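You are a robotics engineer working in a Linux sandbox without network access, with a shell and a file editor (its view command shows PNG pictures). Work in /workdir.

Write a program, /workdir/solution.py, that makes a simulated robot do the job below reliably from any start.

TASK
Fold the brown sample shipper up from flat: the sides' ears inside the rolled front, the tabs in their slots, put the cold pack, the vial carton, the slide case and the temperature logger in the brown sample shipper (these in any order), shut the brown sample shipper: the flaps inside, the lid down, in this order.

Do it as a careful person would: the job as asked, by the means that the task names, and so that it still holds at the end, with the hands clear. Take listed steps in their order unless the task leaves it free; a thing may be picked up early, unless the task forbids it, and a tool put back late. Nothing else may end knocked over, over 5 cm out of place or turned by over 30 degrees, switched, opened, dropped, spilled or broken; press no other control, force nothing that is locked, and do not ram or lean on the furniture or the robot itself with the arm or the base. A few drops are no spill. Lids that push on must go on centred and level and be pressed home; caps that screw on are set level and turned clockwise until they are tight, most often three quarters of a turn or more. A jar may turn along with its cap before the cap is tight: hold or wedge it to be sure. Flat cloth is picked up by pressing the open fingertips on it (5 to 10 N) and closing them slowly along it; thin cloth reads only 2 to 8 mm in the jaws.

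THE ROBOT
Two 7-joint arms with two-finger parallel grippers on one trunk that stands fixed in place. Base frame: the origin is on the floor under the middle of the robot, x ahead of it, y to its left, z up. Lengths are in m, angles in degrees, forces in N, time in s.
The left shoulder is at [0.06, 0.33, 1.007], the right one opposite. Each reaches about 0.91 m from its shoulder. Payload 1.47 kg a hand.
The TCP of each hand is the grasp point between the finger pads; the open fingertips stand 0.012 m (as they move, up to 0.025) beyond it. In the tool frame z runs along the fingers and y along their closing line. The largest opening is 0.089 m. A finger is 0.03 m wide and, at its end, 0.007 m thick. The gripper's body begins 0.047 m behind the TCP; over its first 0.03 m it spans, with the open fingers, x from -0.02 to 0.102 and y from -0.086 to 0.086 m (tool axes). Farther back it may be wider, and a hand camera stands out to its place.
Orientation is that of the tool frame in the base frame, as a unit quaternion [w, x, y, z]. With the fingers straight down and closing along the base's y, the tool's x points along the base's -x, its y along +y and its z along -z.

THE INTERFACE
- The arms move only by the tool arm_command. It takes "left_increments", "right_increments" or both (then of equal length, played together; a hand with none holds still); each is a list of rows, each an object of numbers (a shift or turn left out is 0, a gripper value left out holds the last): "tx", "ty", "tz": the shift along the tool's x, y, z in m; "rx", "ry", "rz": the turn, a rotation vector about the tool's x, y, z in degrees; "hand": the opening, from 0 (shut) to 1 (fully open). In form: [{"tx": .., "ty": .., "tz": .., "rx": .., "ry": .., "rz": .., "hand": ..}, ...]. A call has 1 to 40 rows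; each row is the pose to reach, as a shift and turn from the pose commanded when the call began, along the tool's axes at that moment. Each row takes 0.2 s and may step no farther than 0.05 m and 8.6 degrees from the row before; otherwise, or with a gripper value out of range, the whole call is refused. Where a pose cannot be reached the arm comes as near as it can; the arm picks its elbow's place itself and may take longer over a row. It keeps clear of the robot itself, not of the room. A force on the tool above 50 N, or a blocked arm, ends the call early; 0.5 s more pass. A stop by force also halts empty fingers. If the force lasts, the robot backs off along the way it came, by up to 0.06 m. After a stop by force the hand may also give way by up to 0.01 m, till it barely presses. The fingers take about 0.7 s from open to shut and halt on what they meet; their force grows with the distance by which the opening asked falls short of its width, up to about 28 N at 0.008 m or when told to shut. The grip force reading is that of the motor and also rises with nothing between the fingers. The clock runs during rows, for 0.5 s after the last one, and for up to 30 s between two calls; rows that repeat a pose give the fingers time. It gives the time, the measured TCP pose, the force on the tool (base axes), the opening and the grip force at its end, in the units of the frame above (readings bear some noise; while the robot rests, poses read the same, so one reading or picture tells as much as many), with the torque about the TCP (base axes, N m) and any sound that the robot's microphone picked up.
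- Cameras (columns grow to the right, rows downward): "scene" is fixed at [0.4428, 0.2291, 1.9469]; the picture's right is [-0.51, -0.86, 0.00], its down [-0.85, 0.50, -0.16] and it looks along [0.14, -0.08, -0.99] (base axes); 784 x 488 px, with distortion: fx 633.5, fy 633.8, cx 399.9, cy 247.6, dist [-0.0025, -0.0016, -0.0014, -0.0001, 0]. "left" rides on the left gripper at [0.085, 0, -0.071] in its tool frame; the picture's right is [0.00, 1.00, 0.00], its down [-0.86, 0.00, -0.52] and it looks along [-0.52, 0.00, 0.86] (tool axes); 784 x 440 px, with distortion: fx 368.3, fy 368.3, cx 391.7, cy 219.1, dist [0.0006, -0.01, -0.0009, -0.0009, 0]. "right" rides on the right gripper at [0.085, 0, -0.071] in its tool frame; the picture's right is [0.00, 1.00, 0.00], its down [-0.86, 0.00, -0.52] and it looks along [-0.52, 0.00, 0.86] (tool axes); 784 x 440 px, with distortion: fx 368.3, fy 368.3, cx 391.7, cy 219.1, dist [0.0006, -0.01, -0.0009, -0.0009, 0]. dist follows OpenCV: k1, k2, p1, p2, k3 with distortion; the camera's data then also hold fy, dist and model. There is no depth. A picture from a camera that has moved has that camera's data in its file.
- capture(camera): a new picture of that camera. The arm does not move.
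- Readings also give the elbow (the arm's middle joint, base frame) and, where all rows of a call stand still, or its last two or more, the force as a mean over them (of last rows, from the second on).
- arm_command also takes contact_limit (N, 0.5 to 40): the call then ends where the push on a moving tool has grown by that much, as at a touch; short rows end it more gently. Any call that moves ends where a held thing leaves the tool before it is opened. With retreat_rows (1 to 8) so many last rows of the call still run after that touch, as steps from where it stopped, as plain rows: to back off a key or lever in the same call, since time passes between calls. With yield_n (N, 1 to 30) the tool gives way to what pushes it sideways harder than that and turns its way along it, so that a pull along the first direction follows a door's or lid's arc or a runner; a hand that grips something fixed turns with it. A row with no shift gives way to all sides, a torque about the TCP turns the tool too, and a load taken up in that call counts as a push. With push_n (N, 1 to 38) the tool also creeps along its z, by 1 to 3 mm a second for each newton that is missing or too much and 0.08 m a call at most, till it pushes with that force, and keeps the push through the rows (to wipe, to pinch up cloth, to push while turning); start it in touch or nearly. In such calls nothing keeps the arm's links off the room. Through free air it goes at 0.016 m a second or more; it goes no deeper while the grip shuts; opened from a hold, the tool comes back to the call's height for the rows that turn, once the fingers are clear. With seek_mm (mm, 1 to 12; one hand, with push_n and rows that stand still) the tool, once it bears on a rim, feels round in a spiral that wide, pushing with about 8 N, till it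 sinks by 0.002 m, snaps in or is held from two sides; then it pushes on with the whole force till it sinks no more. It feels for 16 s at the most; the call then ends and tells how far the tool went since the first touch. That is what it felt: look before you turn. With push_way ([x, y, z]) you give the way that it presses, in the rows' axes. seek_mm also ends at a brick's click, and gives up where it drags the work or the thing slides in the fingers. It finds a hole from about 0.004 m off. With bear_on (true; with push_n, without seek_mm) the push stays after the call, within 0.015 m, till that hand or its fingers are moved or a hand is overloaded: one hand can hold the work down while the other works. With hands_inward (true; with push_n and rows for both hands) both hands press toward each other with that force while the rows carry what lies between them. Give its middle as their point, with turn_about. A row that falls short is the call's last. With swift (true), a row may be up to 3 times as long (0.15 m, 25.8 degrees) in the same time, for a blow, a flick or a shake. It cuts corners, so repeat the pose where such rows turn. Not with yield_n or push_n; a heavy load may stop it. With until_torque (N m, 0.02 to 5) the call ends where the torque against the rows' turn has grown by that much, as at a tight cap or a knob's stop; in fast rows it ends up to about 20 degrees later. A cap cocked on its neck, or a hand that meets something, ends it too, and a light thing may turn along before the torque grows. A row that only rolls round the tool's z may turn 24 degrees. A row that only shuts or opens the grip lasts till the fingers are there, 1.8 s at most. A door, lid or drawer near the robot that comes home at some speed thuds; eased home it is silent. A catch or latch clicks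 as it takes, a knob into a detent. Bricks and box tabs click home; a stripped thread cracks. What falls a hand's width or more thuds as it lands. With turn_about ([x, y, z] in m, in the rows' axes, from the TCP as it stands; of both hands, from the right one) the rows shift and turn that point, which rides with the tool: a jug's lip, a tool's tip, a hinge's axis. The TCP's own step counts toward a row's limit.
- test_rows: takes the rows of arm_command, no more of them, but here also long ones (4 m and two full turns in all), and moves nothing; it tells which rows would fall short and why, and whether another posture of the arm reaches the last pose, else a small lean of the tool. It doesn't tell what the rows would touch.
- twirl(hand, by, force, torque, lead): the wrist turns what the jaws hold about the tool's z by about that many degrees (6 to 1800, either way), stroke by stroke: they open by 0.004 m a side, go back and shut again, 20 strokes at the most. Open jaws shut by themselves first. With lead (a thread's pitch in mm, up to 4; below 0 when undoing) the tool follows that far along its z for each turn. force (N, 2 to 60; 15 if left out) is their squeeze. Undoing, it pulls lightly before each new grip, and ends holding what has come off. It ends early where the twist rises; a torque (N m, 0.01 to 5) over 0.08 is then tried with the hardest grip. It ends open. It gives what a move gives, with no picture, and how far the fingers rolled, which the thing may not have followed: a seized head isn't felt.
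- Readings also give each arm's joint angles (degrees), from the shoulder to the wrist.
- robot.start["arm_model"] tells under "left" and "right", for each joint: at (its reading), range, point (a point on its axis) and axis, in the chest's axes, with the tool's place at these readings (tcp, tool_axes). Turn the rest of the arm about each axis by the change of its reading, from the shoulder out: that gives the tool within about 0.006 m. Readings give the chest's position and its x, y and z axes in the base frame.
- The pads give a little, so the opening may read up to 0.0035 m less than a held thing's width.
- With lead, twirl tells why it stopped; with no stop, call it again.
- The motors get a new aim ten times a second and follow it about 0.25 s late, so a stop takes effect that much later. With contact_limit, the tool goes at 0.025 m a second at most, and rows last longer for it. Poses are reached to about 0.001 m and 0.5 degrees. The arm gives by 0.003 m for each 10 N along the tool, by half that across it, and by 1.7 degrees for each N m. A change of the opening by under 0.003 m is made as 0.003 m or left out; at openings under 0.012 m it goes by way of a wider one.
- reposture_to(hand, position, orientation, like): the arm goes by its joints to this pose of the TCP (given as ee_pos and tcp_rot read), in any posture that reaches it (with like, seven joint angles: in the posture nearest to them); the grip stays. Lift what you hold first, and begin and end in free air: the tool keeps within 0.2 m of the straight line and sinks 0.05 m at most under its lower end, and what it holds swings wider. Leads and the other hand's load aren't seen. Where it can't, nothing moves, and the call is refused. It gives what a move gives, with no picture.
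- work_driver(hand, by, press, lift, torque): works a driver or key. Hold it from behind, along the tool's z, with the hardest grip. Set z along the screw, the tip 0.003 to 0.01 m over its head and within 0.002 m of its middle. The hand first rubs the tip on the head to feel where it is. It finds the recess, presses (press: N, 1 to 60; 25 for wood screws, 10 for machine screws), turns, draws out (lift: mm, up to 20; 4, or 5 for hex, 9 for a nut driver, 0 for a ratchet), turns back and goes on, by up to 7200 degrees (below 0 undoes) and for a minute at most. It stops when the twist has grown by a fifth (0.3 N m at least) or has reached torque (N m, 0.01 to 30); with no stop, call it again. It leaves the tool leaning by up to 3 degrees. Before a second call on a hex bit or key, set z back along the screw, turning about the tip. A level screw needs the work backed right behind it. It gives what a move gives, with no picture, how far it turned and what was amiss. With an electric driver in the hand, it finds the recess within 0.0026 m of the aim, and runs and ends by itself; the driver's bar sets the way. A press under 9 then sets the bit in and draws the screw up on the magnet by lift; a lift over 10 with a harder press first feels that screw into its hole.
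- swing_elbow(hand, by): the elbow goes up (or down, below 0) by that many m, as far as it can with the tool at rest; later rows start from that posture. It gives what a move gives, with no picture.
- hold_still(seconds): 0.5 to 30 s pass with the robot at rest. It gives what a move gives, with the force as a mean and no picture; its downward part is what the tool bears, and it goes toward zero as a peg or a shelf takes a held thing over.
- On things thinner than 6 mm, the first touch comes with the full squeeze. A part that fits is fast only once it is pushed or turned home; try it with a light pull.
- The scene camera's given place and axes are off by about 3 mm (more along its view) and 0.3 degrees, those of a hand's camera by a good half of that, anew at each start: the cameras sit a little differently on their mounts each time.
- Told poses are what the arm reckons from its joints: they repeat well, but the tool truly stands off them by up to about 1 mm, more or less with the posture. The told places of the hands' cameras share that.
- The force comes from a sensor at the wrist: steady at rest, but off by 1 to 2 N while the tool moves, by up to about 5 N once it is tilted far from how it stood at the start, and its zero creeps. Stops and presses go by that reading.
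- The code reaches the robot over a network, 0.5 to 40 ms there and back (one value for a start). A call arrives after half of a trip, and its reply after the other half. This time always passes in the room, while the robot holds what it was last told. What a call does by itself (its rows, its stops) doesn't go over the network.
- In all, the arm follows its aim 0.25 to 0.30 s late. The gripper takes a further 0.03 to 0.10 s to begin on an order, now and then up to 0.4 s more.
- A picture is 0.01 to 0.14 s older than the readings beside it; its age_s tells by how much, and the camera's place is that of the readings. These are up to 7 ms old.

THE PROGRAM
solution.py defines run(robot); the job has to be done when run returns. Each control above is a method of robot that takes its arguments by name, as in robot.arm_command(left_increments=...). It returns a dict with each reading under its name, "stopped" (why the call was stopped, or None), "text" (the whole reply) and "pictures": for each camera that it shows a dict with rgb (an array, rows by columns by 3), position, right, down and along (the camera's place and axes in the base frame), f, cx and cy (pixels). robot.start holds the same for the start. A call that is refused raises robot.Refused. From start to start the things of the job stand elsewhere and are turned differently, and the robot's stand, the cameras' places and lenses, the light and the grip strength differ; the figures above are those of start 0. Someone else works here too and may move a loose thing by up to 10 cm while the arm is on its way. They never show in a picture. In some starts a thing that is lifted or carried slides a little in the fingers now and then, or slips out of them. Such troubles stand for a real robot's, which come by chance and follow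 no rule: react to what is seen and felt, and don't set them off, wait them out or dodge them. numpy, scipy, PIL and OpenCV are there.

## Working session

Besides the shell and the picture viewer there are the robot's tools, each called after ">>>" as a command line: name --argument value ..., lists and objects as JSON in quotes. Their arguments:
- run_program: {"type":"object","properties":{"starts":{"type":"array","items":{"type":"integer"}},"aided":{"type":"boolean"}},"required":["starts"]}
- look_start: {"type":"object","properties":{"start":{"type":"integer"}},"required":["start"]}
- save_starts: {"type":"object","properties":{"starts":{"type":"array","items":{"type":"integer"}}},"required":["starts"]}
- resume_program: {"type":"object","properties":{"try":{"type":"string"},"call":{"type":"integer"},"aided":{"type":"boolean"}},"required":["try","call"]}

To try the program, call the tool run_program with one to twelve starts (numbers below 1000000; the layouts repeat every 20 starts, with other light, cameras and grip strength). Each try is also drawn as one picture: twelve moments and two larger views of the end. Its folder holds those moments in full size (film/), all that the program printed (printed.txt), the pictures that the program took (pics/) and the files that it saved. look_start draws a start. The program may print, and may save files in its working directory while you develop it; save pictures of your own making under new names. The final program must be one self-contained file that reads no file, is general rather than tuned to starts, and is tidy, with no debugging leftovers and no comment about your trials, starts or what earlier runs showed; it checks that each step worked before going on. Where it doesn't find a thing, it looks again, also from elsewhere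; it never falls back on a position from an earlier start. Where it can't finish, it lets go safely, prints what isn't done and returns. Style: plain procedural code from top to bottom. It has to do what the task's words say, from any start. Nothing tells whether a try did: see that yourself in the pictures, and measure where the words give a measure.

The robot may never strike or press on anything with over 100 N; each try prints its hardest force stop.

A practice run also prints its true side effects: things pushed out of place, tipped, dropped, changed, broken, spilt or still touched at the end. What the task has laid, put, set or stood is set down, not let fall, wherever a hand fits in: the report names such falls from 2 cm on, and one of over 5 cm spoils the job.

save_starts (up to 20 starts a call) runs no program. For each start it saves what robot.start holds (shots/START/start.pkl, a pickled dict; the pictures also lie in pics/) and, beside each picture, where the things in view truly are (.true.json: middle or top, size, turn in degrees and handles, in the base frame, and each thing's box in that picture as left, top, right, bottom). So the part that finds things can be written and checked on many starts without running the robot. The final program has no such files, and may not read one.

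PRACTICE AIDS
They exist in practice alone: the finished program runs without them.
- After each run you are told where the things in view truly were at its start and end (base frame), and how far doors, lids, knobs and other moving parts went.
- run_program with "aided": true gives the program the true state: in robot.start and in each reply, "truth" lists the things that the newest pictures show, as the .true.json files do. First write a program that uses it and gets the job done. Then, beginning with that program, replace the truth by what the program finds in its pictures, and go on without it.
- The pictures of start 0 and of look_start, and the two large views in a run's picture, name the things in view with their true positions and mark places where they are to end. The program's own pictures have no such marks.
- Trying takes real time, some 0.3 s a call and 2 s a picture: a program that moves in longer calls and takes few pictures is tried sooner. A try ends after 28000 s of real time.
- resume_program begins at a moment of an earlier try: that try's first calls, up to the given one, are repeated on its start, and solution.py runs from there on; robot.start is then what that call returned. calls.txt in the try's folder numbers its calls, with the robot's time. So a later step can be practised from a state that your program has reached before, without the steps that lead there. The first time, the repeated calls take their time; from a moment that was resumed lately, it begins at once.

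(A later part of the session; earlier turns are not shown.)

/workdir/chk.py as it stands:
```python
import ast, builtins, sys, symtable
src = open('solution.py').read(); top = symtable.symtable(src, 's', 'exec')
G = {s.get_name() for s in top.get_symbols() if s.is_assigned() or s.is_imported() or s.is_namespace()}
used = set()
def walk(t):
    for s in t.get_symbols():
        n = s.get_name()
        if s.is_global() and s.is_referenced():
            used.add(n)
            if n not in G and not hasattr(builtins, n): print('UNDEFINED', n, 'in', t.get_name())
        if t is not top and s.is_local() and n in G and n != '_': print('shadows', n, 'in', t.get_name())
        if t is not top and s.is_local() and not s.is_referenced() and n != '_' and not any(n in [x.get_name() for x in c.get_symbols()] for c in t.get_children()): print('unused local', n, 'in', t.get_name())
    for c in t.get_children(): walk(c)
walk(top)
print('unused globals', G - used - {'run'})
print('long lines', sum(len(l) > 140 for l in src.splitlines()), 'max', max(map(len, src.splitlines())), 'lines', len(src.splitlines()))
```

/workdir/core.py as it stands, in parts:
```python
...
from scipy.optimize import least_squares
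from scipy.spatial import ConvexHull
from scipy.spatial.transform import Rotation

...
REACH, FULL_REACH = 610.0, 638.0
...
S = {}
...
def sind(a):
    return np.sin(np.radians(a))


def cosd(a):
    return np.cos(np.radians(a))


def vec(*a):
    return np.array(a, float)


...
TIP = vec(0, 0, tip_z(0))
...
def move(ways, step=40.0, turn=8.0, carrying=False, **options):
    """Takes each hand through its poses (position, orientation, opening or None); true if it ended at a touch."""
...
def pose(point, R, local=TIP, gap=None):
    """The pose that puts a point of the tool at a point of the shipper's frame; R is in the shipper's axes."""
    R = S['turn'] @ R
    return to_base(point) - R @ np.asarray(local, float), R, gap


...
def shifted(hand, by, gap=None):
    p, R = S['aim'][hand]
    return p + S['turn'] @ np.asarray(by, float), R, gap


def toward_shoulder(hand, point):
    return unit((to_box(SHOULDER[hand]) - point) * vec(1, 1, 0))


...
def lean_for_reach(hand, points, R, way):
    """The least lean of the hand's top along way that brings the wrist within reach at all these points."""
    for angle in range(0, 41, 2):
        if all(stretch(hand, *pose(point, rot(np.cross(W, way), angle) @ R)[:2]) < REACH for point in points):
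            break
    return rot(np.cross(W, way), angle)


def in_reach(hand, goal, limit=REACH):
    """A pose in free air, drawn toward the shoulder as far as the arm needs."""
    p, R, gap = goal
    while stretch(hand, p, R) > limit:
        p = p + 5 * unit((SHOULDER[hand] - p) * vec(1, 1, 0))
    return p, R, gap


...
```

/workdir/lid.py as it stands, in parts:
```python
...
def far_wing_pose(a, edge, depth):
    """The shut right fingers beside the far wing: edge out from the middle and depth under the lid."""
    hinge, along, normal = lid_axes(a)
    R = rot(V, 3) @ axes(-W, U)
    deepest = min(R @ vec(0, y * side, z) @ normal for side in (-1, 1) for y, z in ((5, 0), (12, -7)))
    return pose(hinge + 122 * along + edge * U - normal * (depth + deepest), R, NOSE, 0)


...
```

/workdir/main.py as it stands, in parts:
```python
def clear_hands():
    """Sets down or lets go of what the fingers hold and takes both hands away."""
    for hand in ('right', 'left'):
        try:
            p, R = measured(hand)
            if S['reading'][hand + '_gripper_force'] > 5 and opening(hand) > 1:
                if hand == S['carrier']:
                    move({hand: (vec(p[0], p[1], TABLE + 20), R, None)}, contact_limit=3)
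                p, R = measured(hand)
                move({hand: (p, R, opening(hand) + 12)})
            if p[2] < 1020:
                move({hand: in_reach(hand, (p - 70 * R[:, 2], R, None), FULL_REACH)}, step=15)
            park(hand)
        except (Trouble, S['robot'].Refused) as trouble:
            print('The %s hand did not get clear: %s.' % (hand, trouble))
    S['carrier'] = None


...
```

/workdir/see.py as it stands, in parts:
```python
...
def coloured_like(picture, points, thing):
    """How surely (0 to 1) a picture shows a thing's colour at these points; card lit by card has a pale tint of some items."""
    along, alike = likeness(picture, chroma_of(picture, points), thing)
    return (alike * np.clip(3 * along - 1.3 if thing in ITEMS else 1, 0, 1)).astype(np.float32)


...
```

```bash
cd /workdir && awk 'length > 150 {print FILENAME": "FNR": "$0}' core.py see.py fold.py load.py lid.py main.py | grep -v "#DBG"; python3 -c "import scipy; print(scipy.__version__); from scipy.spatial import QhullError; print(QhullError.__mro__)"
```

```text
fold.py: 173:     R = lean_for_reach(hand, [root + vec(su * u, sv * v, 30) for u, v in ((30, 35), (-30, 25), (-45, -15), (-20, -40))], R, toward_shoulder(hand, root)) @ R
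fold.py: 178:         return pose(root + r * (along * cosd(a) + inward * sind(a)) - normal * (1.5 + max(outline @ normal)) + W * (high + max(0, -5 - min(outline[:, 2]))), R, TIP, 0)
lid.py: 126:     move({'right': [in_reach('right', shifted('right', (65, -10, 10), 0)), in_reach('right', far_wing_pose(134, 118, 35), FULL_REACH), far_wing_pose(134, 105, 35)]})
1.16.1
(<class 'scipy.spatial._qhull.QhullError'>, <class 'RuntimeError'>, <class 'Exception'>, <class 'BaseException'>, <class 'object'>)
```

```bash
cd /workdir && python3 - <<'E'
def sub(f, old, new):
    s=open(f).read(); assert s.count(old)==1, (f, old, s.count(old)); open(f,'w').write(s.replace(old,new))
sub('fold.py', """    R = lean_for_reach(hand, [root + vec(su * u, sv * v, 30) for u, v in ((30, 35), (-30, 25), (-45, -15), (-20, -40))], R, toward_shoulder(hand, root)) @ R
""", """    extremes = [root + vec(su * u, sv * v, 30) for u, v in ((30, 35), (-30, 25), (-45, -15), (-20, -40))]
    R = lean_for_reach(hand, extremes, R, toward_shoulder(hand, root)) @ R
""")
sub('fold.py', """        return pose(root + r * (along * cosd(a) + inward * sind(a)) - normal * (1.5 + max(outline @ normal)) + W * (high + max(0, -5 - min(outline[:, 2]))), R, TIP, 0)
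""", """        point = root + r * (along * cosd(a) + inward * sind(a)) - normal * (1.5 + max(outline @ normal))
        return pose(point + W * (high + max(0, -5 - min(outline[:, 2]))), R, TIP, 0)
""")
sub('lid.py', """    move({'right': [in_reach('right', shifted('right', (65, -10, 10), 0)), in_reach('right', far_wing_pose(134, 118, 35), FULL_REACH), far_wing_pose(134, 105, 35)]})
""", """    aside = in_reach('right', shifted('right', (65, -10, 10), 0))
    move({'right': [aside, in_reach('right', far_wing_pose(134, 118, 35), FULL_REACH), far_wing_pose(134, 105, 35)]})
""")
sub('core.py', "from scipy.spatial import ConvexHull\n", "from scipy.spatial import ConvexHull, QhullError\n")
sub('main.py', """        except (Trouble, S['robot'].Refused) as trouble:
            print('Trouble: %s.' % trouble)""", """        except (Trouble, ValueError, QhullError, S['robot'].Refused) as trouble:
            print('Trouble: %s.' % trouble)""")
sub('see.py', '''    """How surely (0 to 1) a picture shows a thing's colour at these points; card lit by card has a pale tint of some items."""''',
 '''    """How surely (0 to 1) a picture shows a thing's colour at these points; a weak tint may be card in the shade."""''')
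E
for f in core see fold load lid main; do cp $f.py bak/${f}_070.py; done && python3 build.py final && python3 chk.py | grep -i "undef\|globals\|long"; cp solution.py bak/solution_070.py
```

```text
unused globals set()
long lines 7 max 149 lines 1379
```

>>> run_program --starts '[400,403,404,406,407,408,410,411,415,416]'

```text
start 400: the program ran to its end; ended at 839 s after 547 calls; force stops 0; side effects: none; picture: runs/070_start400/film.png
truly, at the start (base frame, m): brown sample shipper middle [0.583, 0.273, 0.851], turned 0.0 degrees; cold pack middle [0.534, -0.124, 0.858], turned -85.0 degrees; brown sample shipper inside top [0.583, 0.274, 0.853], turned 0.0 degrees; vial carton middle [0.564, -0.013, 0.861], turned 33.0 degrees; slide case middle [0.628, -0.052, 0.858], turned -91.0 degrees; temperature logger middle [0.73, -0.019, 0.858], turned -74.0 degrees; brown sample shipper left front ear middle [0.483, 0.156, 0.851], turned to -0.0 degrees (shut 90.0, open 0.0); brown sample shipper left side middle [0.483, 0.273, 0.851], turned to 0.0 degrees (shut 90.0, open 0.0); thumb nut middle [0.501, -0.403, 0.876], turned -90.0 degrees; brown sample shipper left back ear middle [0.484, 0.387, 0.851], turned to 0.0 degrees (shut 90.0, open 0.0); brown sample shipper front wall middle [0.582, 0.158, 0.851], turned to -0.0 degrees (shut 90.0, open 0.0); brown sample shipper inner wall middle [0.581, 0.107, 0.851], turned to 0.0 degrees (shut 90.0, open 0.0); brown sample shipper wall top middle [0.582, 0.132, 0.851], turned to 0.0 degrees (shut 90.0, open 0.0); purple vial middle [0.501, -0.445, 0.876], turned -90.0 degrees; thumb nut middle [0.585, -0.403, 0.876], turned -90.0 degrees; red vial middle [0.543, -0.445, 0.876],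 turned -90.0 degrees
truly, at the end (base frame, m): brown sample shipper middle [0.539, -0.165, 0.851], turned 0.0 degrees; brown sample shipper inside top [0.539, -0.163, 0.853], turned 0.0 degrees; brown sample shipper left front ear middle [0.492, -0.254, 0.874], turned to 89.6 degrees (shut 90.0, open 0.0); thumb nut middle [0.501, -0.403, 0.876], turned -90.0 degrees; brown sample shipper wall top middle [0.54, -0.254, 0.896], turned to 91.5 degrees (shut 90.0, open 0.0); purple vial middle [0.501, -0.445, 0.876], turned -90.0 degrees; brown sample shipper left side middle [0.462, -0.166, 0.874], turned to 89.3 degrees (shut 90.0, open 0.0); brown sample shipper left lid wing middle [0.466, -0.164, 0.877], turned to 87.5 degrees (shut 90.0, open 0.0); brown sample shipper front wall middle [0.54, -0.257, 0.874], turned to 89.4 degrees (shut 90.0, open 0.0); brown sample shipper inner wall middle [0.54, -0.25, 0.874], turned to 87.6 degrees (shut 90.0, open 0.0); brown sample shipper lid flap middle [0.54, -0.243, 0.874], turned to 99.7 degrees (shut 90.0, open 0.0); red vial middle [0.543, -0.445, 0.876], turned -90.0 degrees; brown sample shipper lid middle [0.539, -0.161, 0.894], turned to 91.0 degrees (shut 90.0, open 0.0); thumb nut middle [0.585, -0.403, 0.876], turned -90.0 degrees; blue vial middle [0.543, -0.487, 0.876], turned -90.0 degrees; yellow vial middle [0.585, -0.445, 0.876], turned -90.0 degrees
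truly, parts that move: brown sample shipper left front ear turns from 90 (shut) to 0 (open) degrees: -0 at the start, -11.2 to 163.4 on the way, 89.6 at the end; brown sample shipper left side turns from 90 (shut) to 0 (open) degrees: 0 at the start, 0 to 139.8 on the way, 89.3 at the end; brown sample shipper left back ear turns from 90 (shut) to 0 (open) degrees: 0 at the start, -11.2 to 162.2 on the way, 92.2 at the end; brown sample shipper front wall turns from 90 (shut) to 0 (open) degrees: -0 at the start, -0.1 to 90.7 on the way, 89.4 at the end; brown sample shipper inner wall turns from 90 (shut) to 0 (open) degrees: 0 at the start, 0 to 138.1 on the way, 87.6 at the end; brown sample shipper wall top turns from 90 (shut) to 0 (open) degrees: 0 at the start, -0.3 to 93.8 on the way, 91.5 at the end; brown sample shipper left lid wing turns from 90 (shut) to 0 (open) degrees: 0 at the start, 0 to 103.1 on the way, 87.5 at the end; brown sample shipper back wall turns from 90 (shut) to 0 (open) degrees: -0 at the start, -1.9 to 6.2 on the way, 6.2 at the end
The shipper is folded, loaded and shut.

start 403: the program ran to its end; ended at 809 s after 538 calls; force stops 0; side effects: none; picture: runs/070_start403/film.png
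truly, at the start (base frame, m): brown sample shipper middle [0.475, 0.199, 0.851], turned -21.0 degrees; cold pack middle [0.376, -0.071, 0.858], turned -126.0 degrees; brown sample shipper inside top [0.475, 0.201, 0.853], turned -21.0 degrees; vial carton middle [0.477, -0.073, 0.861], turned -93.0 degrees; slide case middle [0.534, -0.072, 0.858], turned -81.0 degrees; temperature logger middle [0.602, -0.024, 0.858], turned -96.0 degrees; brown sample shipper left side middle [0.382, 0.235, 0.851], turned to 0.0 degrees (shut 90.0, open 0.0); brown sample shipper left front ear middle [0.34, 0.126, 0.851], turned to -0.0 degrees (shut 90.0, open 0.0); brown sample shipper front wall middle [0.434, 0.093, 0.851], turned to -0.0 degrees (shut 90.0, open 0.0); brown sample shipper inner wall middle [0.415, 0.045, 0.851], turned to 0.0 degrees (shut 90.0, open 0.0); brown sample shipper wall top middle [0.424, 0.069, 0.851], turned to 0.0 degrees (shut 90.0, open 0.0); brown sample shipper left back ear middle [0.424, 0.341, 0.851], turned to 0.0 degrees (shut 90.0, open 0.0); brown sample shipper back wall middle [0.516, 0.306, 0.851], turned to -0.0 degrees (shut 90.0, open 0.0); brown sample shipper right front ear middle [0.525, 0.055, 0.851], turned to -0.0 degrees (shut 90.0, open 0.0); brown sample shipper right side middle [0.567, 0.164, 0.851], turned to 0.0 degrees (shut 90.0, open 0.0); sample pot cap middle [0.669, 0.004, 0.901], turned -90.0 degrees
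truly, at the end (base frame, m): brown sample shipper middle [0.476, -0.105, 0.851], turned 1.0 degrees; brown sample shipper inside top [0.476, -0.104, 0.853], turned 1.0 degrees; thumb nut middle [0.401, -0.453, 0.876], turned -90.0 degrees; brown sample shipper left front ear middle [0.429, -0.194, 0.874], turned to 89.6 degrees (shut 90.0, open 0.0); brown sample shipper wall top middle [0.477, -0.194, 0.896], turned to 91.6 degrees (shut 90.0, open 0.0); purple vial middle [0.401, -0.495, 0.876], turned -90.0 degrees; thumb nut middle [0.485, -0.453, 0.876], turned -90.0 degrees; brown sample shipper front wall middle [0.477, -0.197, 0.874], turned to 89.4 degrees (shut 90.0, open 0.0); red vial middle [0.443, -0.495, 0.876], turned -90.0 degrees; brown sample shipper inner wall middle [0.477, -0.19, 0.874], turned to 87.5 degrees (shut 90.0, open 0.0); brown sample shipper lid flap middle [0.477, -0.183, 0.872], turned to 99.7 degrees (shut 90.0, open 0.0); thermometer middle [0.569, -0.453, 0.904], turned -90.0 degrees; yellow vial middle [0.485, -0.495, 0.876], turned -90.0 degrees; brown sample shipper left side middle [0.399, -0.106, 0.874], turned to 89.4 degrees (shut 90.0, open 0.0); brown sample shipper left lid wing middle [0.403, -0.104, 0.876], turned to 87.6 degrees (shut 90.0, open 0.0); blue vial middle [0.443, -0.537, 0.876], turned -90.0 degrees
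truly, parts that move: brown sample shipper left side turns from 90 (shut) to 0 (open) degrees: 0 at the start, 0 to 138.7 on the way, 89.4 at the end; brown sample shipper left front ear turns from 90 (shut) to 0 (open) degrees: -0 at the start, -8.9 to 165.1 on the way, 89.6 at the end; brown sample shipper front wall turns from 90 (shut) to 0 (open) degrees: -0 at the start, -0.1 to 90.8 on the way, 89.4 at the end; brown sample shipper inner wall turns from 90 (shut) to 0 (open) degrees: 0 at the start, 0 to 137.4 on the way, 87.5 at the end; brown sample shipper wall top turns from 90 (shut) to 0 (open) degrees: 0 at the start, 0 to 93.8 on the way, 91.6 at the end; brown sample shipper left back ear turns from 90 (shut) to 0 (open) degrees: 0 at the start, -8.9 to 160.3 on the way, 90.6 at the end; brown sample shipper back wall turns from 90 (shut) to 0 (open) degrees: -0 at the start, -1.9 to 5.9 on the way, 5.9 at the end; brown sample shipper right front ear turns from 90 (shut) to 0 (open) degrees: -0 at the start, -0.2 to 159.1 on the way, 89.6 at the end
Trouble: the vial carton is not in the fingers.
The shipper is folded, loaded and shut.

start 404: the program ran to its end; ended at 850 s after 556 calls; force stops 0; side effects: none; picture: runs/070_start404/film.png
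truly, at the start (base frame, m): brown sample shipper middle [0.608, 0.073, 0.851], turned 18.0 degrees; cold pack middle [0.524, -0.224, 0.858], turned 112.0 degrees; brown sample shipper inside top [0.608, 0.075, 0.853], turned 18.0 degrees; vial carton middle [0.6, -0.172, 0.861], turned -99.0 degrees; slide case middle [0.67, -0.244, 0.858], turned -84.0 degrees; temperature logger middle [0.742, -0.19, 0.858], turned -78.0 degrees; brown sample shipper left back ear middle [0.479, 0.15, 0.851], turned to 0.0 degrees (shut 90.0, open 0.0); brown sample shipper left side middle [0.514, 0.042, 0.851], turned to 0.0 degrees (shut 90.0, open 0.0); brown sample shipper left lid wing middle [0.453, 0.26, 0.851], turned to 0.0 degrees (shut 90.0, open 0.0); brown sample shipper back wall middle [0.573, 0.182, 0.851], turned to -0.0 degrees (shut 90.0, open 0.0); brown sample shipper lid middle [0.539, 0.285, 0.851], turned to 0.0 degrees (shut 90.0, open 0.0); brown sample shipper left front ear middle [0.55, -0.069, 0.851], turned to -0.0 degrees (shut 90.0, open 0.0); brown sample shipper lid flap middle [0.507, 0.384, 0.851], turned to 0.0 degrees (shut 90.0, open 0.0); brown sample shipper right back ear middle [0.667, 0.212, 0.851], turned to 0.0 degrees (shut 90.0, open 0.0); brown sample shipper front wall middle [0.644, -0.036, 0.851], turned to -0.0 degrees (shut 90.0, open 0.0); brown sample shipper right lid wing middle [0.623, 0.316, 0.851], turned to 0.0 degrees (shut 90.0, open 0.0)
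truly, at the end (base frame, m): brown sample shipper middle [0.565, -0.168, 0.851], turned 0.0 degrees; brown sample shipper inside top [0.565, -0.166, 0.853], turned 0.0 degrees; brown sample shipper left front ear middle [0.517, -0.257, 0.874], turned to 89.6 degrees (shut 90.0, open 0.0); brown sample shipper wall top middle [0.565, -0.257, 0.896], turned to 91.6 degrees (shut 90.0, open 0.0); brown sample shipper left side middle [0.488, -0.169, 0.874], turned to 89.3 degrees (shut 90.0, open 0.0); brown sample shipper left lid wing middle [0.492, -0.167, 0.876], turned to 87.5 degrees (shut 90.0, open 0.0); brown sample shipper front wall middle [0.565, -0.26, 0.874], turned to 89.4 degrees (shut 90.0, open 0.0); brown sample shipper inner wall middle [0.565, -0.253, 0.874], turned to 87.5 degrees (shut 90.0, open 0.0); brown sample shipper lid flap middle [0.565, -0.246, 0.873], turned to 100.1 degrees (shut 90.0, open 0.0); brown sample shipper lid middle [0.565, -0.164, 0.894], turned to 91.4 degrees (shut 90.0, open 0.0); thumb nut middle [0.551, -0.553, 0.876], turned -90.0 degrees; brown sample shipper back wall middle [0.564, -0.077, 0.874], turned to 90.6 degrees (shut 90.0, open 0.0); brown sample shipper right lid wing middle [0.637, -0.165, 0.876], turned to 87.5 degrees (shut 90.0, open 0.0); brown sample shipper right side middle [0.641, -0.168, 0.874], turned to 89.3 degrees (shut 90.0, open 0.0)
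truly, parts that move: brown sample shipper left back ear turns from 90 (shut) to 0 (open) degrees: 0 at the start, -2.7 to 161.3 on the way, 91 at the end; brown sample shipper left side turns from 90 (shut) to 0 (open) degrees: 0 at the start, 0 to 135.7 on the way, 89.3 at the end; brown sample shipper left lid wing turns from 90 (shut) to 0 (open) degrees: 0 at the start, 0 to 104.9 on the way, 87.5 at the end; brown sample shipper back wall turns from 90 (shut) to 0 (open) degrees: -0 at the start, -1.9 to 90.6 on the way, 90.6 at the end; brown sample shipper lid turns from 90 (shut) to 0 (open) degrees: 0 at the start, -0.9 to 91.4 on the way, 91.4 at the end; brown sample shipper left front ear turns from 90 (shut) to 0 (open) degrees: -0 at the start, -2.7 to 161.7 on the way, 89.6 at the end; brown sample shipper lid flap turns from 90 (shut) to 0 (open) degrees: 0 at the start, 0 to 171.2 on the way, 100.1 at the end; brown sample shipper right back ear turns from 90 (shut) to 0 (open) degrees: 0 at the start, -1.8 to 158.7 on the way, 90.1 at the end
The shipper is folded, loaded and shut.

start 406: the program ran to its end; ended at 789 s after 525 calls; force stops 0; side effects: none; picture: runs/070_start406/film.png
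truly, at the start (base frame, m): brown sample shipper middle [0.526, 0.113, 0.851], turned -7.0 degrees; cold pack middle [0.429, -0.17, 0.858], turned 57.0 degrees; brown sample shipper inside top [0.526, 0.115, 0.853], turned -7.0 degrees; vial carton middle [0.509, -0.174, 0.861], turned -96.0 degrees; slide case middle [0.575, -0.192, 0.858], turned -93.0 degrees; temperature logger middle [0.644, -0.194, 0.858], turned -101.0 degrees; brown sample shipper left side middle [0.428, 0.125, 0.851], turned to 0.0 degrees (shut 90.0, open 0.0); brown sample shipper left front ear middle [0.414, 0.009, 0.851], turned to -0.0 degrees (shut 90.0, open 0.0); brown sample shipper left back ear middle [0.441, 0.238, 0.851], turned to 0.0 degrees (shut 90.0, open 0.0); brown sample shipper front wall middle [0.513, 0.0, 0.851], turned to -0.0 degrees (shut 90.0, open 0.0); brown sample shipper wall top middle [0.509, -0.026, 0.851], turned to 0.0 degrees (shut 90.0, open 0.0); brown sample shipper inner wall middle [0.506, -0.051, 0.851], turned to 0.0 degrees (shut 90.0, open 0.0); brown sample shipper back wall middle [0.54, 0.227, 0.851], turned to -0.0 degrees (shut 90.0, open 0.0); thumb nut middle [0.451, -0.503, 0.876], turned -90.0 degrees; brown sample shipper right side middle [0.625, 0.102, 0.851], turned to 0.0 degrees (shut 90.0, open 0.0); brown sample shipper right front ear middle [0.611, -0.014, 0.851], turned to -0.0 degrees (shut 90.0, open 0.0)
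truly, at the end (base frame, m): brown sample shipper inside top [0.523, -0.164, 0.853], turned -1.0 degrees; brown sample shipper left front ear middle [0.473, -0.253, 0.874], turned to 89.6 degrees (shut 90.0, open 0.0); brown sample shipper wall top middle [0.521, -0.254, 0.896], turned to 91.2 degrees (shut 90.0, open 0.0); brown sample shipper left side middle [0.446, -0.164, 0.874], turned to 89.3 degrees (shut 90.0, open 0.0); brown sample shipper left lid wing middle [0.451, -0.162, 0.877], turned to 87.5 degrees (shut 90.0, open 0.0); brown sample shipper front wall middle [0.521, -0.258, 0.874], turned to 89.4 degrees (shut 90.0, open 0.0); thumb nut middle [0.451, -0.503, 0.876], turned -90.0 degrees; brown sample shipper inner wall middle [0.521, -0.25, 0.874], turned to 87.9 degrees (shut 90.0, open 0.0); brown sample shipper lid flap middle [0.521, -0.244, 0.875], turned to 99.7 degrees (shut 90.0, open 0.0); brown sample shipper lid middle [0.523, -0.161, 0.894], turned to 90.8 degrees (shut 90.0, open 0.0); purple vial middle [0.451, -0.545, 0.876], turned -90.0 degrees; thumb nut middle [0.535, -0.503, 0.876], turned -90.0 degrees; red vial middle [0.493, -0.545, 0.876], turned -90.0 degrees; yellow vial middle [0.535, -0.545, 0.876], turned -90.0 degrees; thermometer middle [0.619, -0.503, 0.904], turned -90.0 degrees; vial holder middle [0.535, -0.545, 0.888], turned -90.0 degrees
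truly, parts that move: brown sample shipper left side turns from 90 (shut) to 0 (open) degrees: 0 at the start, 0 to 138.2 on the way, 89.3 at the end; brown sample shipper left front ear turns from 90 (shut) to 0 (open) degrees: -0 at the start, -7.9 to 163.2 on the way, 89.6 at the end; brown sample shipper left back ear turns from 90 (shut) to 0 (open) degrees: 0 at the start, -7.9 to 162.4 on the way, 91.7 at the end; brown sample shipper front wall turns from 90 (shut) to 0 (open) degrees: -0 at the start, -0.1 to 90.8 on the way, 89.4 at the end; brown sample shipper wall top turns from 90 (shut) to 0 (open) degrees: 0 at the start, 0 to 93.3 on the way, 91.2 at the end; brown sample shipper inner wall turns from 90 (shut) to 0 (open) degrees: 0 at the start, 0 to 140.4 on the way, 87.9 at the end; brown sample shipper back wall turns from 90 (shut) to 0 (open) degrees: -0 at the start, -1.9 to 6.2 on the way, 6.2 at the end; brown sample shipper right side turns from 90 (shut) to 0 (open) degrees: 0 at the start, 0 to 135.3 on the way, 89.3 at the end
The shipper is folded, loaded and shut.

start 407: the program ran to its end; ended at 790 s after 519 calls; force stops 0; side effects: none; picture: runs/070_start407/film.png
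truly, at the start (base frame, m): brown sample shipper middle [0.453, 0.109, 0.851], turned 25.0 degrees; cold pack middle [0.374, -0.125, 0.858], turned -165.0 degrees; brown sample shipper inside top [0.452, 0.111, 0.853], turned 25.0 degrees; vial carton middle [0.457, -0.158, 0.861], turned -82.0 degrees; slide case middle [0.521, -0.19, 0.858], turned -106.0 degrees; temperature logger middle [0.634, -0.134, 0.858], turned 51.0 degrees; brown sample shipper left front ear middle [0.411, -0.038, 0.851], turned to -0.0 degrees (shut 90.0, open 0.0); brown sample shipper left back ear middle [0.315, 0.171, 0.851], turned to 0.0 degrees (shut 90.0, open 0.0); brown sample shipper back wall middle [0.405, 0.213, 0.851], turned to -0.0 degrees (shut 90.0, open 0.0); brown sample shipper left side middle [0.362, 0.068, 0.851], turned to 0.0 degrees (shut 90.0, open 0.0); brown sample shipper inner wall middle [0.522, -0.042, 0.851], turned to 0.0 degrees (shut 90.0, open 0.0); brown sample shipper left lid wing middle [0.277, 0.277, 0.851], turned to 0.0 degrees (shut 90.0, open 0.0); brown sample shipper wall top middle [0.511, -0.018, 0.851], turned to 0.0 degrees (shut 90.0, open 0.0); brown sample shipper lid middle [0.36, 0.312, 0.851], turned to -0.0 degrees (shut 90.0, open 0.0); brown sample shipper front wall middle [0.5, 0.005, 0.851], turned to -0.0 degrees (shut 90.0, open 0.0); brown sample shipper right back ear middle [0.495, 0.253, 0.851], turned to 0.0 degrees (shut 90.0, open 0.0)
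truly, at the end (base frame, m): brown sample shipper middle [0.442, -0.105, 0.851], turned -1.0 degrees; brown sample shipper inside top [0.442, -0.103, 0.853], turned -1.0 degrees; brown sample shipper wall top middle [0.44, -0.194, 0.896], turned to 92.8 degrees (shut 90.0, open 0.0); brown sample shipper left front ear middle [0.392, -0.193, 0.874], turned to 89.6 degrees (shut 90.0, open 0.0); brown sample shipper front wall middle [0.44, -0.197, 0.874], turned to 89.4 degrees (shut 90.0, open 0.0); brown sample shipper inner wall middle [0.441, -0.19, 0.874], turned to 86.3 degrees (shut 90.0, open 0.0); thumb nut middle [0.401, -0.503, 0.876], turned -90.0 degrees; purple vial middle [0.401, -0.545, 0.876], turned -90.0 degrees; thumb nut middle [0.485, -0.503, 0.876], turned -90.0 degrees; brown sample shipper left side middle [0.366, -0.104, 0.874], turned to 89.5 degrees (shut 90.0, open 0.0); brown sample shipper left lid wing middle [0.37, -0.101, 0.876], turned to 87.6 degrees (shut 90.0, open 0.0); brown sample shipper lid middle [0.442, -0.101, 0.893], turned to 91.6 degrees (shut 90.0, open 0.0); red vial middle [0.443, -0.545, 0.876], turned -90.0 degrees; thermometer middle [0.569, -0.503, 0.904], turned -90.0 degrees; yellow vial middle [0.485, -0.545, 0.876], turned -90.0 degrees; pipette plunger middle [0.69, -0.4, 1.096], slid to -0.0 (shut 0.0, open 0.014)
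truly, parts that move: brown sample shipper left front ear turns from 90 (shut) to 0 (open) degrees: -0 at the start, -3.2 to 160.8 on the way, 89.6 at the end; brown sample shipper left back ear turns from 90 (shut) to 0 (open) degrees: 0 at the start, -3.2 to 162.2 on the way, 91.2 at the end; brown sample shipper back wall turns from 90 (shut) to 0 (open) degrees: -0 at the start, -1.9 to 90.6 on the way, 90.6 at the end; brown sample shipper left side turns from 90 (shut) to 0 (open) degrees: 0 at the start, 0 to 136 on the way, 89.5 at the end; brown sample shipper inner wall turns from 90 (shut) to 0 (open) degrees: 0 at the start, 0 to 138.7 on the way, 86.3 at the end; brown sample shipper left lid wing turns from 90 (shut) to 0 (open) degrees: 0 at the start, 0 to 105.8 on the way, 87.6 at the end; brown sample shipper wall top turns from 90 (shut) to 0 (open) degrees: 0 at the start, 0 to 94.9 on the way, 92.8 at the end; brown sample shipper lid turns from 90 (shut) to 0 (open) degrees: -0 at the start, -1 to 91.6 on the way, 91.6 at the end
The shipper is folded, loaded and shut.

start 408: the program ran to its end; ended at 748 s after 507 calls; force stops 0; side effects: none; picture: runs/070_start408/film.png
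truly, at the start (base frame, m): brown sample shipper middle [0.405, 0.064, 0.851], turned -29.0 degrees; cold pack middle [0.331, -0.214, 0.858], turned -138.0 degrees; brown sample shipper inside top [0.406, 0.066, 0.853], turned -29.0 degrees; vial carton middle [0.414, -0.198, 0.861], turned -83.0 degrees; slide case middle [0.469, -0.238, 0.858], turned 87.0 degrees; temperature logger middle [0.551, -0.178, 0.858], turned 162.0 degrees; brown sample shipper left side middle [0.318, 0.112, 0.851], turned to 0.0 degrees (shut 90.0, open 0.0); brown sample shipper front wall middle [0.351, -0.036, 0.851], turned to -0.0 degrees (shut 90.0, open 0.0); brown sample shipper right side middle [0.492, 0.016, 0.851], turned to 0.0 degrees (shut 90.0, open 0.0); brown sample shipper wall top middle [0.338, -0.059, 0.851], turned to 0.0 degrees (shut 90.0, open 0.0); brown sample shipper back wall middle [0.46, 0.164, 0.851], turned to -0.0 degrees (shut 90.0, open 0.0); brown sample shipper left front ear middle [0.262, 0.009, 0.851], turned to -0.0 degrees (shut 90.0, open 0.0); brown sample shipper right front ear middle [0.436, -0.086, 0.851], turned to -0.0 degrees (shut 90.0, open 0.0); brown sample shipper inner wall middle [0.326, -0.081, 0.851], turned to 0.0 degrees (shut 90.0, open 0.0); brown sample shipper left back ear middle [0.373, 0.211, 0.851], turned to 0.0 degrees (shut 90.0, open 0.0); brown sample shipper right back ear middle [0.547, 0.116, 0.851], turned to 0.0 degrees (shut 90.0, open 0.0)
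truly, at the end (base frame, m): brown sample shipper middle [0.396, -0.105, 0.851], turned -2.0 degrees; brown sample shipper inside top [0.396, -0.103, 0.853], turned -2.0 degrees; brown sample shipper wall top middle [0.393, -0.193, 0.896], turned to 92.1 degrees (shut 90.0, open 0.0); brown sample shipper left front ear middle [0.345, -0.191, 0.874], turned to 89.6 degrees (shut 90.0, open 0.0); brown sample shipper front wall middle [0.393, -0.197, 0.874], turned to 89.4 degrees (shut 90.0, open 0.0); brown sample shipper inner wall middle [0.393, -0.19, 0.874], turned to 87.0 degrees (shut 90.0, open 0.0); brown sample shipper lid flap middle [0.393, -0.183, 0.873], turned to 100.7 degrees (shut 90.0, open 0.0); brown sample shipper lid middle [0.396, -0.1, 0.894], turned to 91.4 degrees (shut 90.0, open 0.0); brown sample shipper left lid wing middle [0.324, -0.1, 0.876], turned to 87.5 degrees (shut 90.0, open 0.0); brown sample shipper left side middle [0.319, -0.102, 0.874], turned to 89.4 degrees (shut 90.0, open 0.0); brown sample shipper right lid wing middle [0.469, -0.106, 0.876], turned to 87.5 degrees (shut 90.0, open 0.0); brown sample shipper right side middle [0.473, -0.108, 0.874], turned to 89.4 degrees (shut 90.0, open 0.0); fresh pipette tip middle [0.622, 0.43, 0.912], turned -90.0 degrees; hand pipette middle [0.64, -0.5, 0.985], turned -90.0 degrees; thumb nut middle [0.351, -0.603, 0.876], turned -90.0 degrees; fresh pipette tip middle [0.622, 0.449, 0.912], turned -90.0 degrees
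truly, parts that move: brown sample shipper left side turns from 90 (shut) to 0 (open) degrees: 0 at the start, 0 to 138.9 on the way, 89.4 at the end; brown sample shipper front wall turns from 90 (shut) to 0 (open) degrees: -0 at the start, -0.1 to 90.8 on the way, 89.4 at the end; brown sample shipper right side turns from 90 (shut) to 0 (open) degrees: 0 at the start, 0 to 136.4 on the way, 89.4 at the end; brown sample shipper wall top turns from 90 (shut) to 0 (open) degrees: 0 at the start, -0.1 to 94.2 on the way, 92.1 at the end; brown sample shipper back wall turns from 90 (shut) to 0 (open) degrees: -0 at the start, -1.9 to 90.6 on the way, 90.6 at the end; brown sample shipper left front ear turns from 90 (shut) to 0 (open) degrees: -0 at the start, -9.3 to 165.1 on the way, 89.6 at the end; brown sample shipper right front ear turns from 90 (shut) to 0 (open) degrees: -0 at the start, -4 to 159.7 on the way, 89.6 at the end; brown sample shipper inner wall turns from 90 (shut) to 0 (open) degrees: 0 at the start, 0 to 138.5 on the way, 87 at the end
The shipper is folded, loaded and shut.

start 410: the program ran to its end; ended at 815 s after 533 calls; force stops 0; side effects: none; picture: runs/070_start410/film.png
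truly, at the start (base frame, m): brown sample shipper middle [0.552, 0.216, 0.851], turned 2.0 degrees; cold pack middle [0.538, -0.117, 0.858], turned -98.0 degrees; brown sample shipper inside top [0.552, 0.217, 0.853], turned 2.0 degrees; vial carton middle [0.509, -0.025, 0.861], turned -105.0 degrees; slide case middle [0.629, -0.059, 0.858], turned -72.0 degrees; temperature logger middle [0.701, -0.03, 0.858], turned -115.0 degrees; brown sample shipper left side middle [0.453, 0.212, 0.851], turned to 0.0 degrees (shut 90.0, open 0.0); brown sample shipper left front ear middle [0.458, 0.095, 0.851], turned to -0.0 degrees (shut 90.0, open 0.0); brown sample shipper left back ear middle [0.449, 0.325, 0.851], turned to 0.0 degrees (shut 90.0, open 0.0); brown sample shipper front wall middle [0.557, 0.102, 0.851], turned to -0.0 degrees (shut 90.0, open 0.0); brown sample shipper wall top middle [0.558, 0.076, 0.851], turned to 0.0 degrees (shut 90.0, open 0.0); brown sample shipper back wall middle [0.547, 0.33, 0.851], turned to -0.0 degrees (shut 90.0, open 0.0); brown sample shipper inner wall middle [0.559, 0.05, 0.851], turned to 0.0 degrees (shut 90.0, open 0.0); thumb nut middle [0.501, -0.403, 0.876], turned -90.0 degrees; brown sample shipper left lid wing middle [0.453, 0.438, 0.851], turned to 0.0 degrees (shut 90.0, open 0.0)
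truly, at the end (base frame, m): brown sample shipper middle [0.544, -0.167, 0.851], turned 1.0 degrees; thumb nut middle [0.501, -0.403, 0.876], turned -90.0 degrees; brown sample shipper left front ear middle [0.497, -0.256, 0.874], turned to 89.6 degrees (shut 90.0, open 0.0); brown sample shipper wall top middle [0.545, -0.255, 0.896], turned to 92.4 degrees (shut 90.0, open 0.0); purple vial middle [0.501, -0.445, 0.876], turned -90.0 degrees; brown sample shipper left side middle [0.467, -0.168, 0.874], turned to 89.4 degrees (shut 90.0, open 0.0); brown sample shipper left lid wing middle [0.471, -0.166, 0.876], turned to 87.5 degrees (shut 90.0, open 0.0); brown sample shipper front wall middle [0.545, -0.259, 0.874], turned to 89.4 degrees (shut 90.0, open 0.0); brown sample shipper inner wall middle [0.545, -0.252, 0.874], turned to 86.7 degrees (shut 90.0, open 0.0); brown sample shipper lid flap middle [0.545, -0.245, 0.873], turned to 99.9 degrees (shut 90.0, open 0.0); red vial middle [0.543, -0.445, 0.876], turned -90.0 degrees; brown sample shipper lid middle [0.544, -0.162, 0.894], turned to 91.3 degrees (shut 90.0, open 0.0); thumb nut middle [0.585, -0.403, 0.876], turned -90.0 degrees; blue vial middle [0.543, -0.487, 0.876], turned -90.0 degrees; yellow vial middle [0.585, -0.445, 0.876], turned -90.0 degrees; vial holder middle [0.585, -0.445, 0.888], turned -90.0 degrees
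truly, parts that move: brown sample shipper left side turns from 90 (shut) to 0 (open) degrees: 0 at the start, 0 to 138.2 on the way, 89.4 at the end; brown sample shipper left front ear turns from 90 (shut) to 0 (open) degrees: -0 at the start, -7.8 to 163 on the way, 89.6 at the end; brown sample shipper left back ear turns from 90 (shut) to 0 (open) degrees: 0 at the start, -7.8 to 161.3 on the way, 91.4 at the end; brown sample shipper front wall turns from 90 (shut) to 0 (open) degrees: -0 at the start, -0.1 to 90.8 on the way, 89.4 at the end; brown sample shipper wall top turns from 90 (shut) to 0 (open) degrees: 0 at the start, -0.5 to 94.6 on the way, 92.4 at the end; brown sample shipper back wall turns from 90 (shut) to 0 (open) degrees: -0 at the start, -1.9 to 5.9 on the way, 5.9 at the end; brown sample shipper inner wall turns from 90 (shut) to 0 (open) degrees: 0 at the start, 0 to 137 on the way, 86.7 at the end; brown sample shipper left lid wing turns from 90 (shut) to 0 (open) degrees: 0 at the start, 0 to 103.8 on the way, 87.5 at the end
The shipper is folded, loaded and shut.

start 411: the program ran to its end; ended at 779 s after 522 calls; force stops 0; side effects: none; picture: runs/070_start411/film.png
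truly, at the start (base frame, m): brown sample shipper middle [0.364, 0.125, 0.851], turned -4.0 degrees; cold pack middle [0.337, -0.121, 0.858], turned -80.0 degrees; brown sample shipper inside top [0.364, 0.127, 0.853], turned -4.0 degrees; vial carton middle [0.415, -0.096, 0.861], turned -148.0 degrees; slide case middle [0.482, -0.094, 0.858], turned -81.0 degrees; temperature logger middle [0.562, -0.109, 0.858], turned -105.0 degrees; brown sample shipper inner wall middle [0.354, -0.04, 0.851], turned to 0.0 degrees (shut 90.0, open 0.0); brown sample shipper wall top middle [0.355, -0.015, 0.851], turned to 0.0 degrees (shut 90.0, open 0.0); brown sample shipper front wall middle [0.357, 0.011, 0.851], turned to -0.0 degrees (shut 90.0, open 0.0); brown sample shipper right side middle [0.463, 0.119, 0.851], turned to 0.0 degrees (shut 90.0, open 0.0); brown sample shipper left side middle [0.265, 0.131, 0.851], turned to -0.0 degrees (shut 90.0, open 0.0); brown sample shipper right front ear middle [0.455, 0.003, 0.851], turned to -0.0 degrees (shut 90.0, open 0.0); hand pipette middle [0.64, -0.35, 0.985], turned -90.0 degrees; brown sample shipper left front ear middle [0.258, 0.015, 0.851], turned to -0.0 degrees (shut 90.0, open 0.0); brown sample shipper back wall middle [0.371, 0.239, 0.851], turned to -0.0 degrees (shut 90.0, open 0.0); brown sample shipper right back ear middle [0.469, 0.233, 0.851], turned to 0.0 degrees (shut 90.0, open 0.0)
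truly, at the end (base frame, m): brown sample shipper middle [0.358, -0.101, 0.851], turned -2.0 degrees; brown sample shipper inside top [0.358, -0.099, 0.853], turned -2.0 degrees; brown sample shipper wall top middle [0.354, -0.189, 0.896], turned to 91.9 degrees (shut 90.0, open 0.0); thumb nut middle [0.351, -0.453, 0.876], turned -90.0 degrees; brown sample shipper front wall middle [0.354, -0.192, 0.874], turned to 89.4 degrees (shut 90.0, open 0.0); brown sample shipper inner wall middle [0.354, -0.185, 0.874], turned to 87.2 degrees (shut 90.0, open 0.0); thumb nut middle [0.435, -0.453, 0.876], turned -90.0 degrees; thermometer middle [0.519, -0.453, 0.904], turned -90.0 degrees; purple vial middle [0.351, -0.495, 0.876], turned -90.0 degrees; red vial middle [0.393, -0.495, 0.876], turned -90.0 degrees; yellow vial middle [0.435, -0.495, 0.876], turned -90.0 degrees; hand pipette middle [0.64, -0.35, 0.985], turned -90.0 degrees; vial holder middle [0.435, -0.495, 0.888], turned -90.0 degrees; brown sample shipper lid middle [0.358, -0.096, 0.893], turned to 91.4 degrees (shut 90.0, open 0.0); blue vial middle [0.393, -0.537, 0.876], turned -90.0 degrees; green vial middle [0.477, -0.495, 0.876], turned -90.0 degrees
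truly, parts that move: brown sample shipper inner wall turns from 90 (shut) to 0 (open) degrees: 0 at the start, 0 to 140.3 on the way, 87.2 at the end; brown sample shipper wall top turns from 90 (shut) to 0 (open) degrees: 0 at the start, 0 to 93.8 on the way, 91.9 at the end; brown sample shipper front wall turns from 90 (shut) to 0 (open) degrees: -0 at the start, -0.2 to 90.8 on the way, 89.4 at the end; brown sample shipper right side turns from 90 (shut) to 0 (open) degrees: 0 at the start, 0 to 134.4 on the way, 89.4 at the end; brown sample shipper left side turns from 90 (shut) to 0 (open) degrees: -0 at the start, -0.1 to 138.6 on the way, 89.4 at the end; brown sample shipper right front ear turns from 90 (shut) to 0 (open) degrees: -0 at the start, -0.5 to 159.3 on the way, 89.6 at the end; brown sample shipper left front ear turns from 90 (shut) to 0 (open) degrees: -0 at the start, -8.6 to 161.5 on the way, 89.6 at the end; brown sample shipper back wall turns from 90 (shut) to 0 (open) degrees: -0 at the start, -1.9 to 90.6 on the way, 90.6 at the end
The shipper is folded, loaded and shut.

start 415: the program ran to its end; ended at 786 s after 543 calls; force stops 0; side effects: none; picture: runs/070_start415/film.png
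truly, at the start (base frame, m): brown sample shipper middle [0.475, 0.188, 0.851], turned -14.0 degrees; cold pack middle [0.364, -0.063, 0.858], turned -102.0 degrees; brown sample shipper inside top [0.475, 0.189, 0.853], turned -14.0 degrees; vial carton middle [0.443, -0.079, 0.861], turned -119.0 degrees; slide case middle [0.522, -0.084, 0.858], turned -82.0 degrees; temperature logger middle [0.593, -0.077, 0.858], turned -76.0 degrees; brown sample shipper left front ear middle [0.351, 0.098, 0.851], turned to -0.0 degrees (shut 90.0, open 0.0); brown sample shipper left side middle [0.379, 0.211, 0.851], turned to 0.0 degrees (shut 90.0, open 0.0); brown sample shipper front wall middle [0.447, 0.077, 0.851], turned to -0.0 degrees (shut 90.0, open 0.0); brown sample shipper wall top middle [0.441, 0.051, 0.851], turned to 0.0 degrees (shut 90.0, open 0.0); brown sample shipper inner wall middle [0.435, 0.027, 0.851], turned to 0.0 degrees (shut 90.0, open 0.0); pipette plunger middle [0.69, -0.3, 1.096], slid to -0.0 (shut 0.0, open 0.014); brown sample shipper left back ear middle [0.406, 0.322, 0.851], turned to 0.0 degrees (shut 90.0, open 0.0); thumb nut middle [0.401, -0.403, 0.876], turned -90.0 degrees; hand pipette middle [0.69, -0.3, 0.985], turned -90.0 degrees; thermometer middle [0.569, -0.403, 0.904], turned -90.0 degrees
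truly, at the end (base frame, m): brown sample shipper middle [0.463, -0.109, 0.851], turned -1.0 degrees; brown sample shipper inside top [0.463, -0.107, 0.853], turned -1.0 degrees; thumb nut middle [0.401, -0.403, 0.876], turned -90.0 degrees; purple vial middle [0.401, -0.445, 0.876], turned -90.0 degrees; brown sample shipper wall top middle [0.461, -0.197, 0.896], turned to 91.5 degrees (shut 90.0, open 0.0); brown sample shipper left front ear middle [0.413, -0.196, 0.874], turned to 89.6 degrees (shut 90.0, open 0.0); red vial middle [0.443, -0.445, 0.876], turned -90.0 degrees; thumb nut middle [0.485, -0.403, 0.876], turned -90.0 degrees; brown sample shipper front wall middle [0.461, -0.2, 0.874], turned to 89.4 degrees (shut 90.0, open 0.0); brown sample shipper inner wall middle [0.461, -0.193, 0.874], turned to 87.6 degrees (shut 90.0, open 0.0); yellow vial middle [0.485, -0.445, 0.876], turned -90.0 degrees; blue vial middle [0.443, -0.487, 0.876], turned -90.0 degrees; thermometer middle [0.569, -0.403, 0.904], turned -90.0 degrees; vial holder middle [0.485, -0.445, 0.888], turned -90.0 degrees; green vial middle [0.527, -0.445, 0.876], turned -90.0 degrees; brown sample shipper left side middle [0.386, -0.107, 0.874], turned to 89.3 degrees (shut 90.0, open 0.0)
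truly, parts that move: brown sample shipper left front ear turns from 90 (shut) to 0 (open) degrees: -0 at the start, -11.7 to 166.3 on the way, 89.6 at the end; brown sample shipper left side turns from 90 (shut) to 0 (open) degrees: 0 at the start, 0 to 140 on the way, 89.3 at the end; brown sample shipper front wall turns from 90 (shut) to 0 (open) degrees: -0 at the start, -0.2 to 90.7 on the way, 89.4 at the end; brown sample shipper wall top turns from 90 (shut) to 0 (open) degrees: 0 at the start, -0.1 to 93.8 on the way, 91.5 at the end; brown sample shipper inner wall turns from 90 (shut) to 0 (open) degrees: 0 at the start, 0 to 140.6 on the way, 87.6 at the end; pipette plunger slides from 0 (shut) to 14 (open) mm: -0 at the start, -0 to -0 on the way, -0 at the end; brown sample shipper left back ear turns from 90 (shut) to 0 (open) degrees: 0 at the start, -11.7 to 162.3 on the way, 91.3 at the end; brown sample shipper left lid wing turns from 90 (shut) to 0 (open) degrees: 0 at the start, 0 to 104.6 on the way, 87.5 at the end
Trouble: the left hand cannot reach.
The shipper is folded, loaded and shut.

start 416: the program ran to its end; ended at 793 s after 529 calls; force stops 0; side effects: none; picture: runs/070_start416/film.png
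truly, at the start (base frame, m): brown sample shipper middle [0.471, 0.171, 0.851], turned -19.0 degrees; cold pack middle [0.423, -0.175, 0.858], turned -69.0 degrees; brown sample shipper inside top [0.471, 0.172, 0.853], turned -19.0 degrees; vial carton middle [0.379, -0.051, 0.861], turned -177.0 degrees; slide case middle [0.525, -0.076, 0.858], turned -90.0 degrees; temperature logger middle [0.632, -0.096, 0.858], turned 160.0 degrees; brown sample shipper inner wall middle [0.418, 0.014, 0.851], turned to 0.0 degrees (shut 90.0, open 0.0); brown sample shipper left front ear middle [0.34, 0.092, 0.851], turned to -0.0 degrees (shut 90.0, open 0.0); brown sample shipper wall top middle [0.426, 0.038, 0.851], turned to 0.0 degrees (shut 90.0, open 0.0); brown sample shipper left side middle [0.377, 0.202, 0.851], turned to 0.0 degrees (shut 90.0, open 0.0); brown sample shipper front wall middle [0.434, 0.062, 0.851], turned to -0.0 degrees (shut 90.0, open 0.0); brown sample shipper right front ear middle [0.527, 0.028, 0.851], turned to -0.0 degrees (shut 90.0, open 0.0); brown sample shipper right side middle [0.565, 0.139, 0.851], turned to 0.0 degrees (shut 90.0, open 0.0); brown sample shipper left back ear middle [0.413, 0.31, 0.851], turned to 0.0 degrees (shut 90.0, open 0.0); brown sample shipper back wall middle [0.507, 0.279, 0.851], turned to -0.0 degrees (shut 90.0, open 0.0); sample pot cap middle [0.669, 0.004, 0.901], turned -90.0 degrees
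truly, at the end (base frame, m): brown sample shipper middle [0.455, -0.105, 0.851], turned -2.0 degrees; brown sample shipper inside top [0.455, -0.104, 0.853], turned -2.0 degrees; thumb nut middle [0.401, -0.453, 0.876], turned -90.0 degrees; brown sample shipper wall top middle [0.452, -0.194, 0.896], turned to 92.5 degrees (shut 90.0, open 0.0); brown sample shipper left front ear middle [0.404, -0.192, 0.874], turned to 89.6 degrees (shut 90.0, open 0.0); purple vial middle [0.401, -0.495, 0.876], turned -90.0 degrees; brown sample shipper front wall middle [0.452, -0.197, 0.874], turned to 89.4 degrees (shut 90.0, open 0.0); brown sample shipper inner wall middle [0.452, -0.19, 0.874], turned to 86.6 degrees (shut 90.0, open 0.0); brown sample shipper lid flap middle [0.452, -0.183, 0.873], turned to 100.6 degrees (shut 90.0, open 0.0); thumb nut middle [0.485, -0.453, 0.876], turned -90.0 degrees; red vial middle [0.443, -0.495, 0.876], turned -90.0 degrees; thermometer middle [0.569, -0.453, 0.904], turned -90.0 degrees; yellow vial middle [0.485, -0.495, 0.876], turned -90.0 degrees; brown sample shipper left side middle [0.378, -0.103, 0.874], turned to 89.4 degrees (shut 90.0, open 0.0); brown sample shipper left lid wing middle [0.382, -0.101, 0.876], turned to 87.6 degrees (shut 90.0, open 0.0); blue vial middle [0.443, -0.537, 0.876], turned -90.0 degrees
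truly, parts that move: brown sample shipper inner wall turns from 90 (shut) to 0 (open) degrees: 0 at the start, 0 to 139.4 on the way, 86.6 at the end; brown sample shipper left front ear turns from 90 (shut) to 0 (open) degrees: -0 at the start, -13 to 163.5 on the way, 89.6 at the end; brown sample shipper wall top turns from 90 (shut) to 0 (open) degrees: 0 at the start, 0 to 94.7 on the way, 92.5 at the end; brown sample shipper left side turns from 90 (shut) to 0 (open) degrees: 0 at the start, 0 to 140.6 on the way, 89.4 at the end; brown sample shipper front wall turns from 90 (shut) to 0 (open) degrees: -0 at the start, -0.1 to 90.7 on the way, 89.4 at the end; brown sample shipper right front ear turns from 90 (shut) to 0 (open) degrees: -0 at the start, -2 to 158.5 on the way, 89.6 at the end; brown sample shipper right side turns from 90 (shut) to 0 (open) degrees: 0 at the start, 0 to 135.3 on the way, 89.4 at the end; brown sample shipper left back ear turns from 90 (shut) to 0 (open) degrees: 0 at the start, -13 to 161.7 on the way, 91.7 at the end
The shipper is folded, loaded and shut.
```

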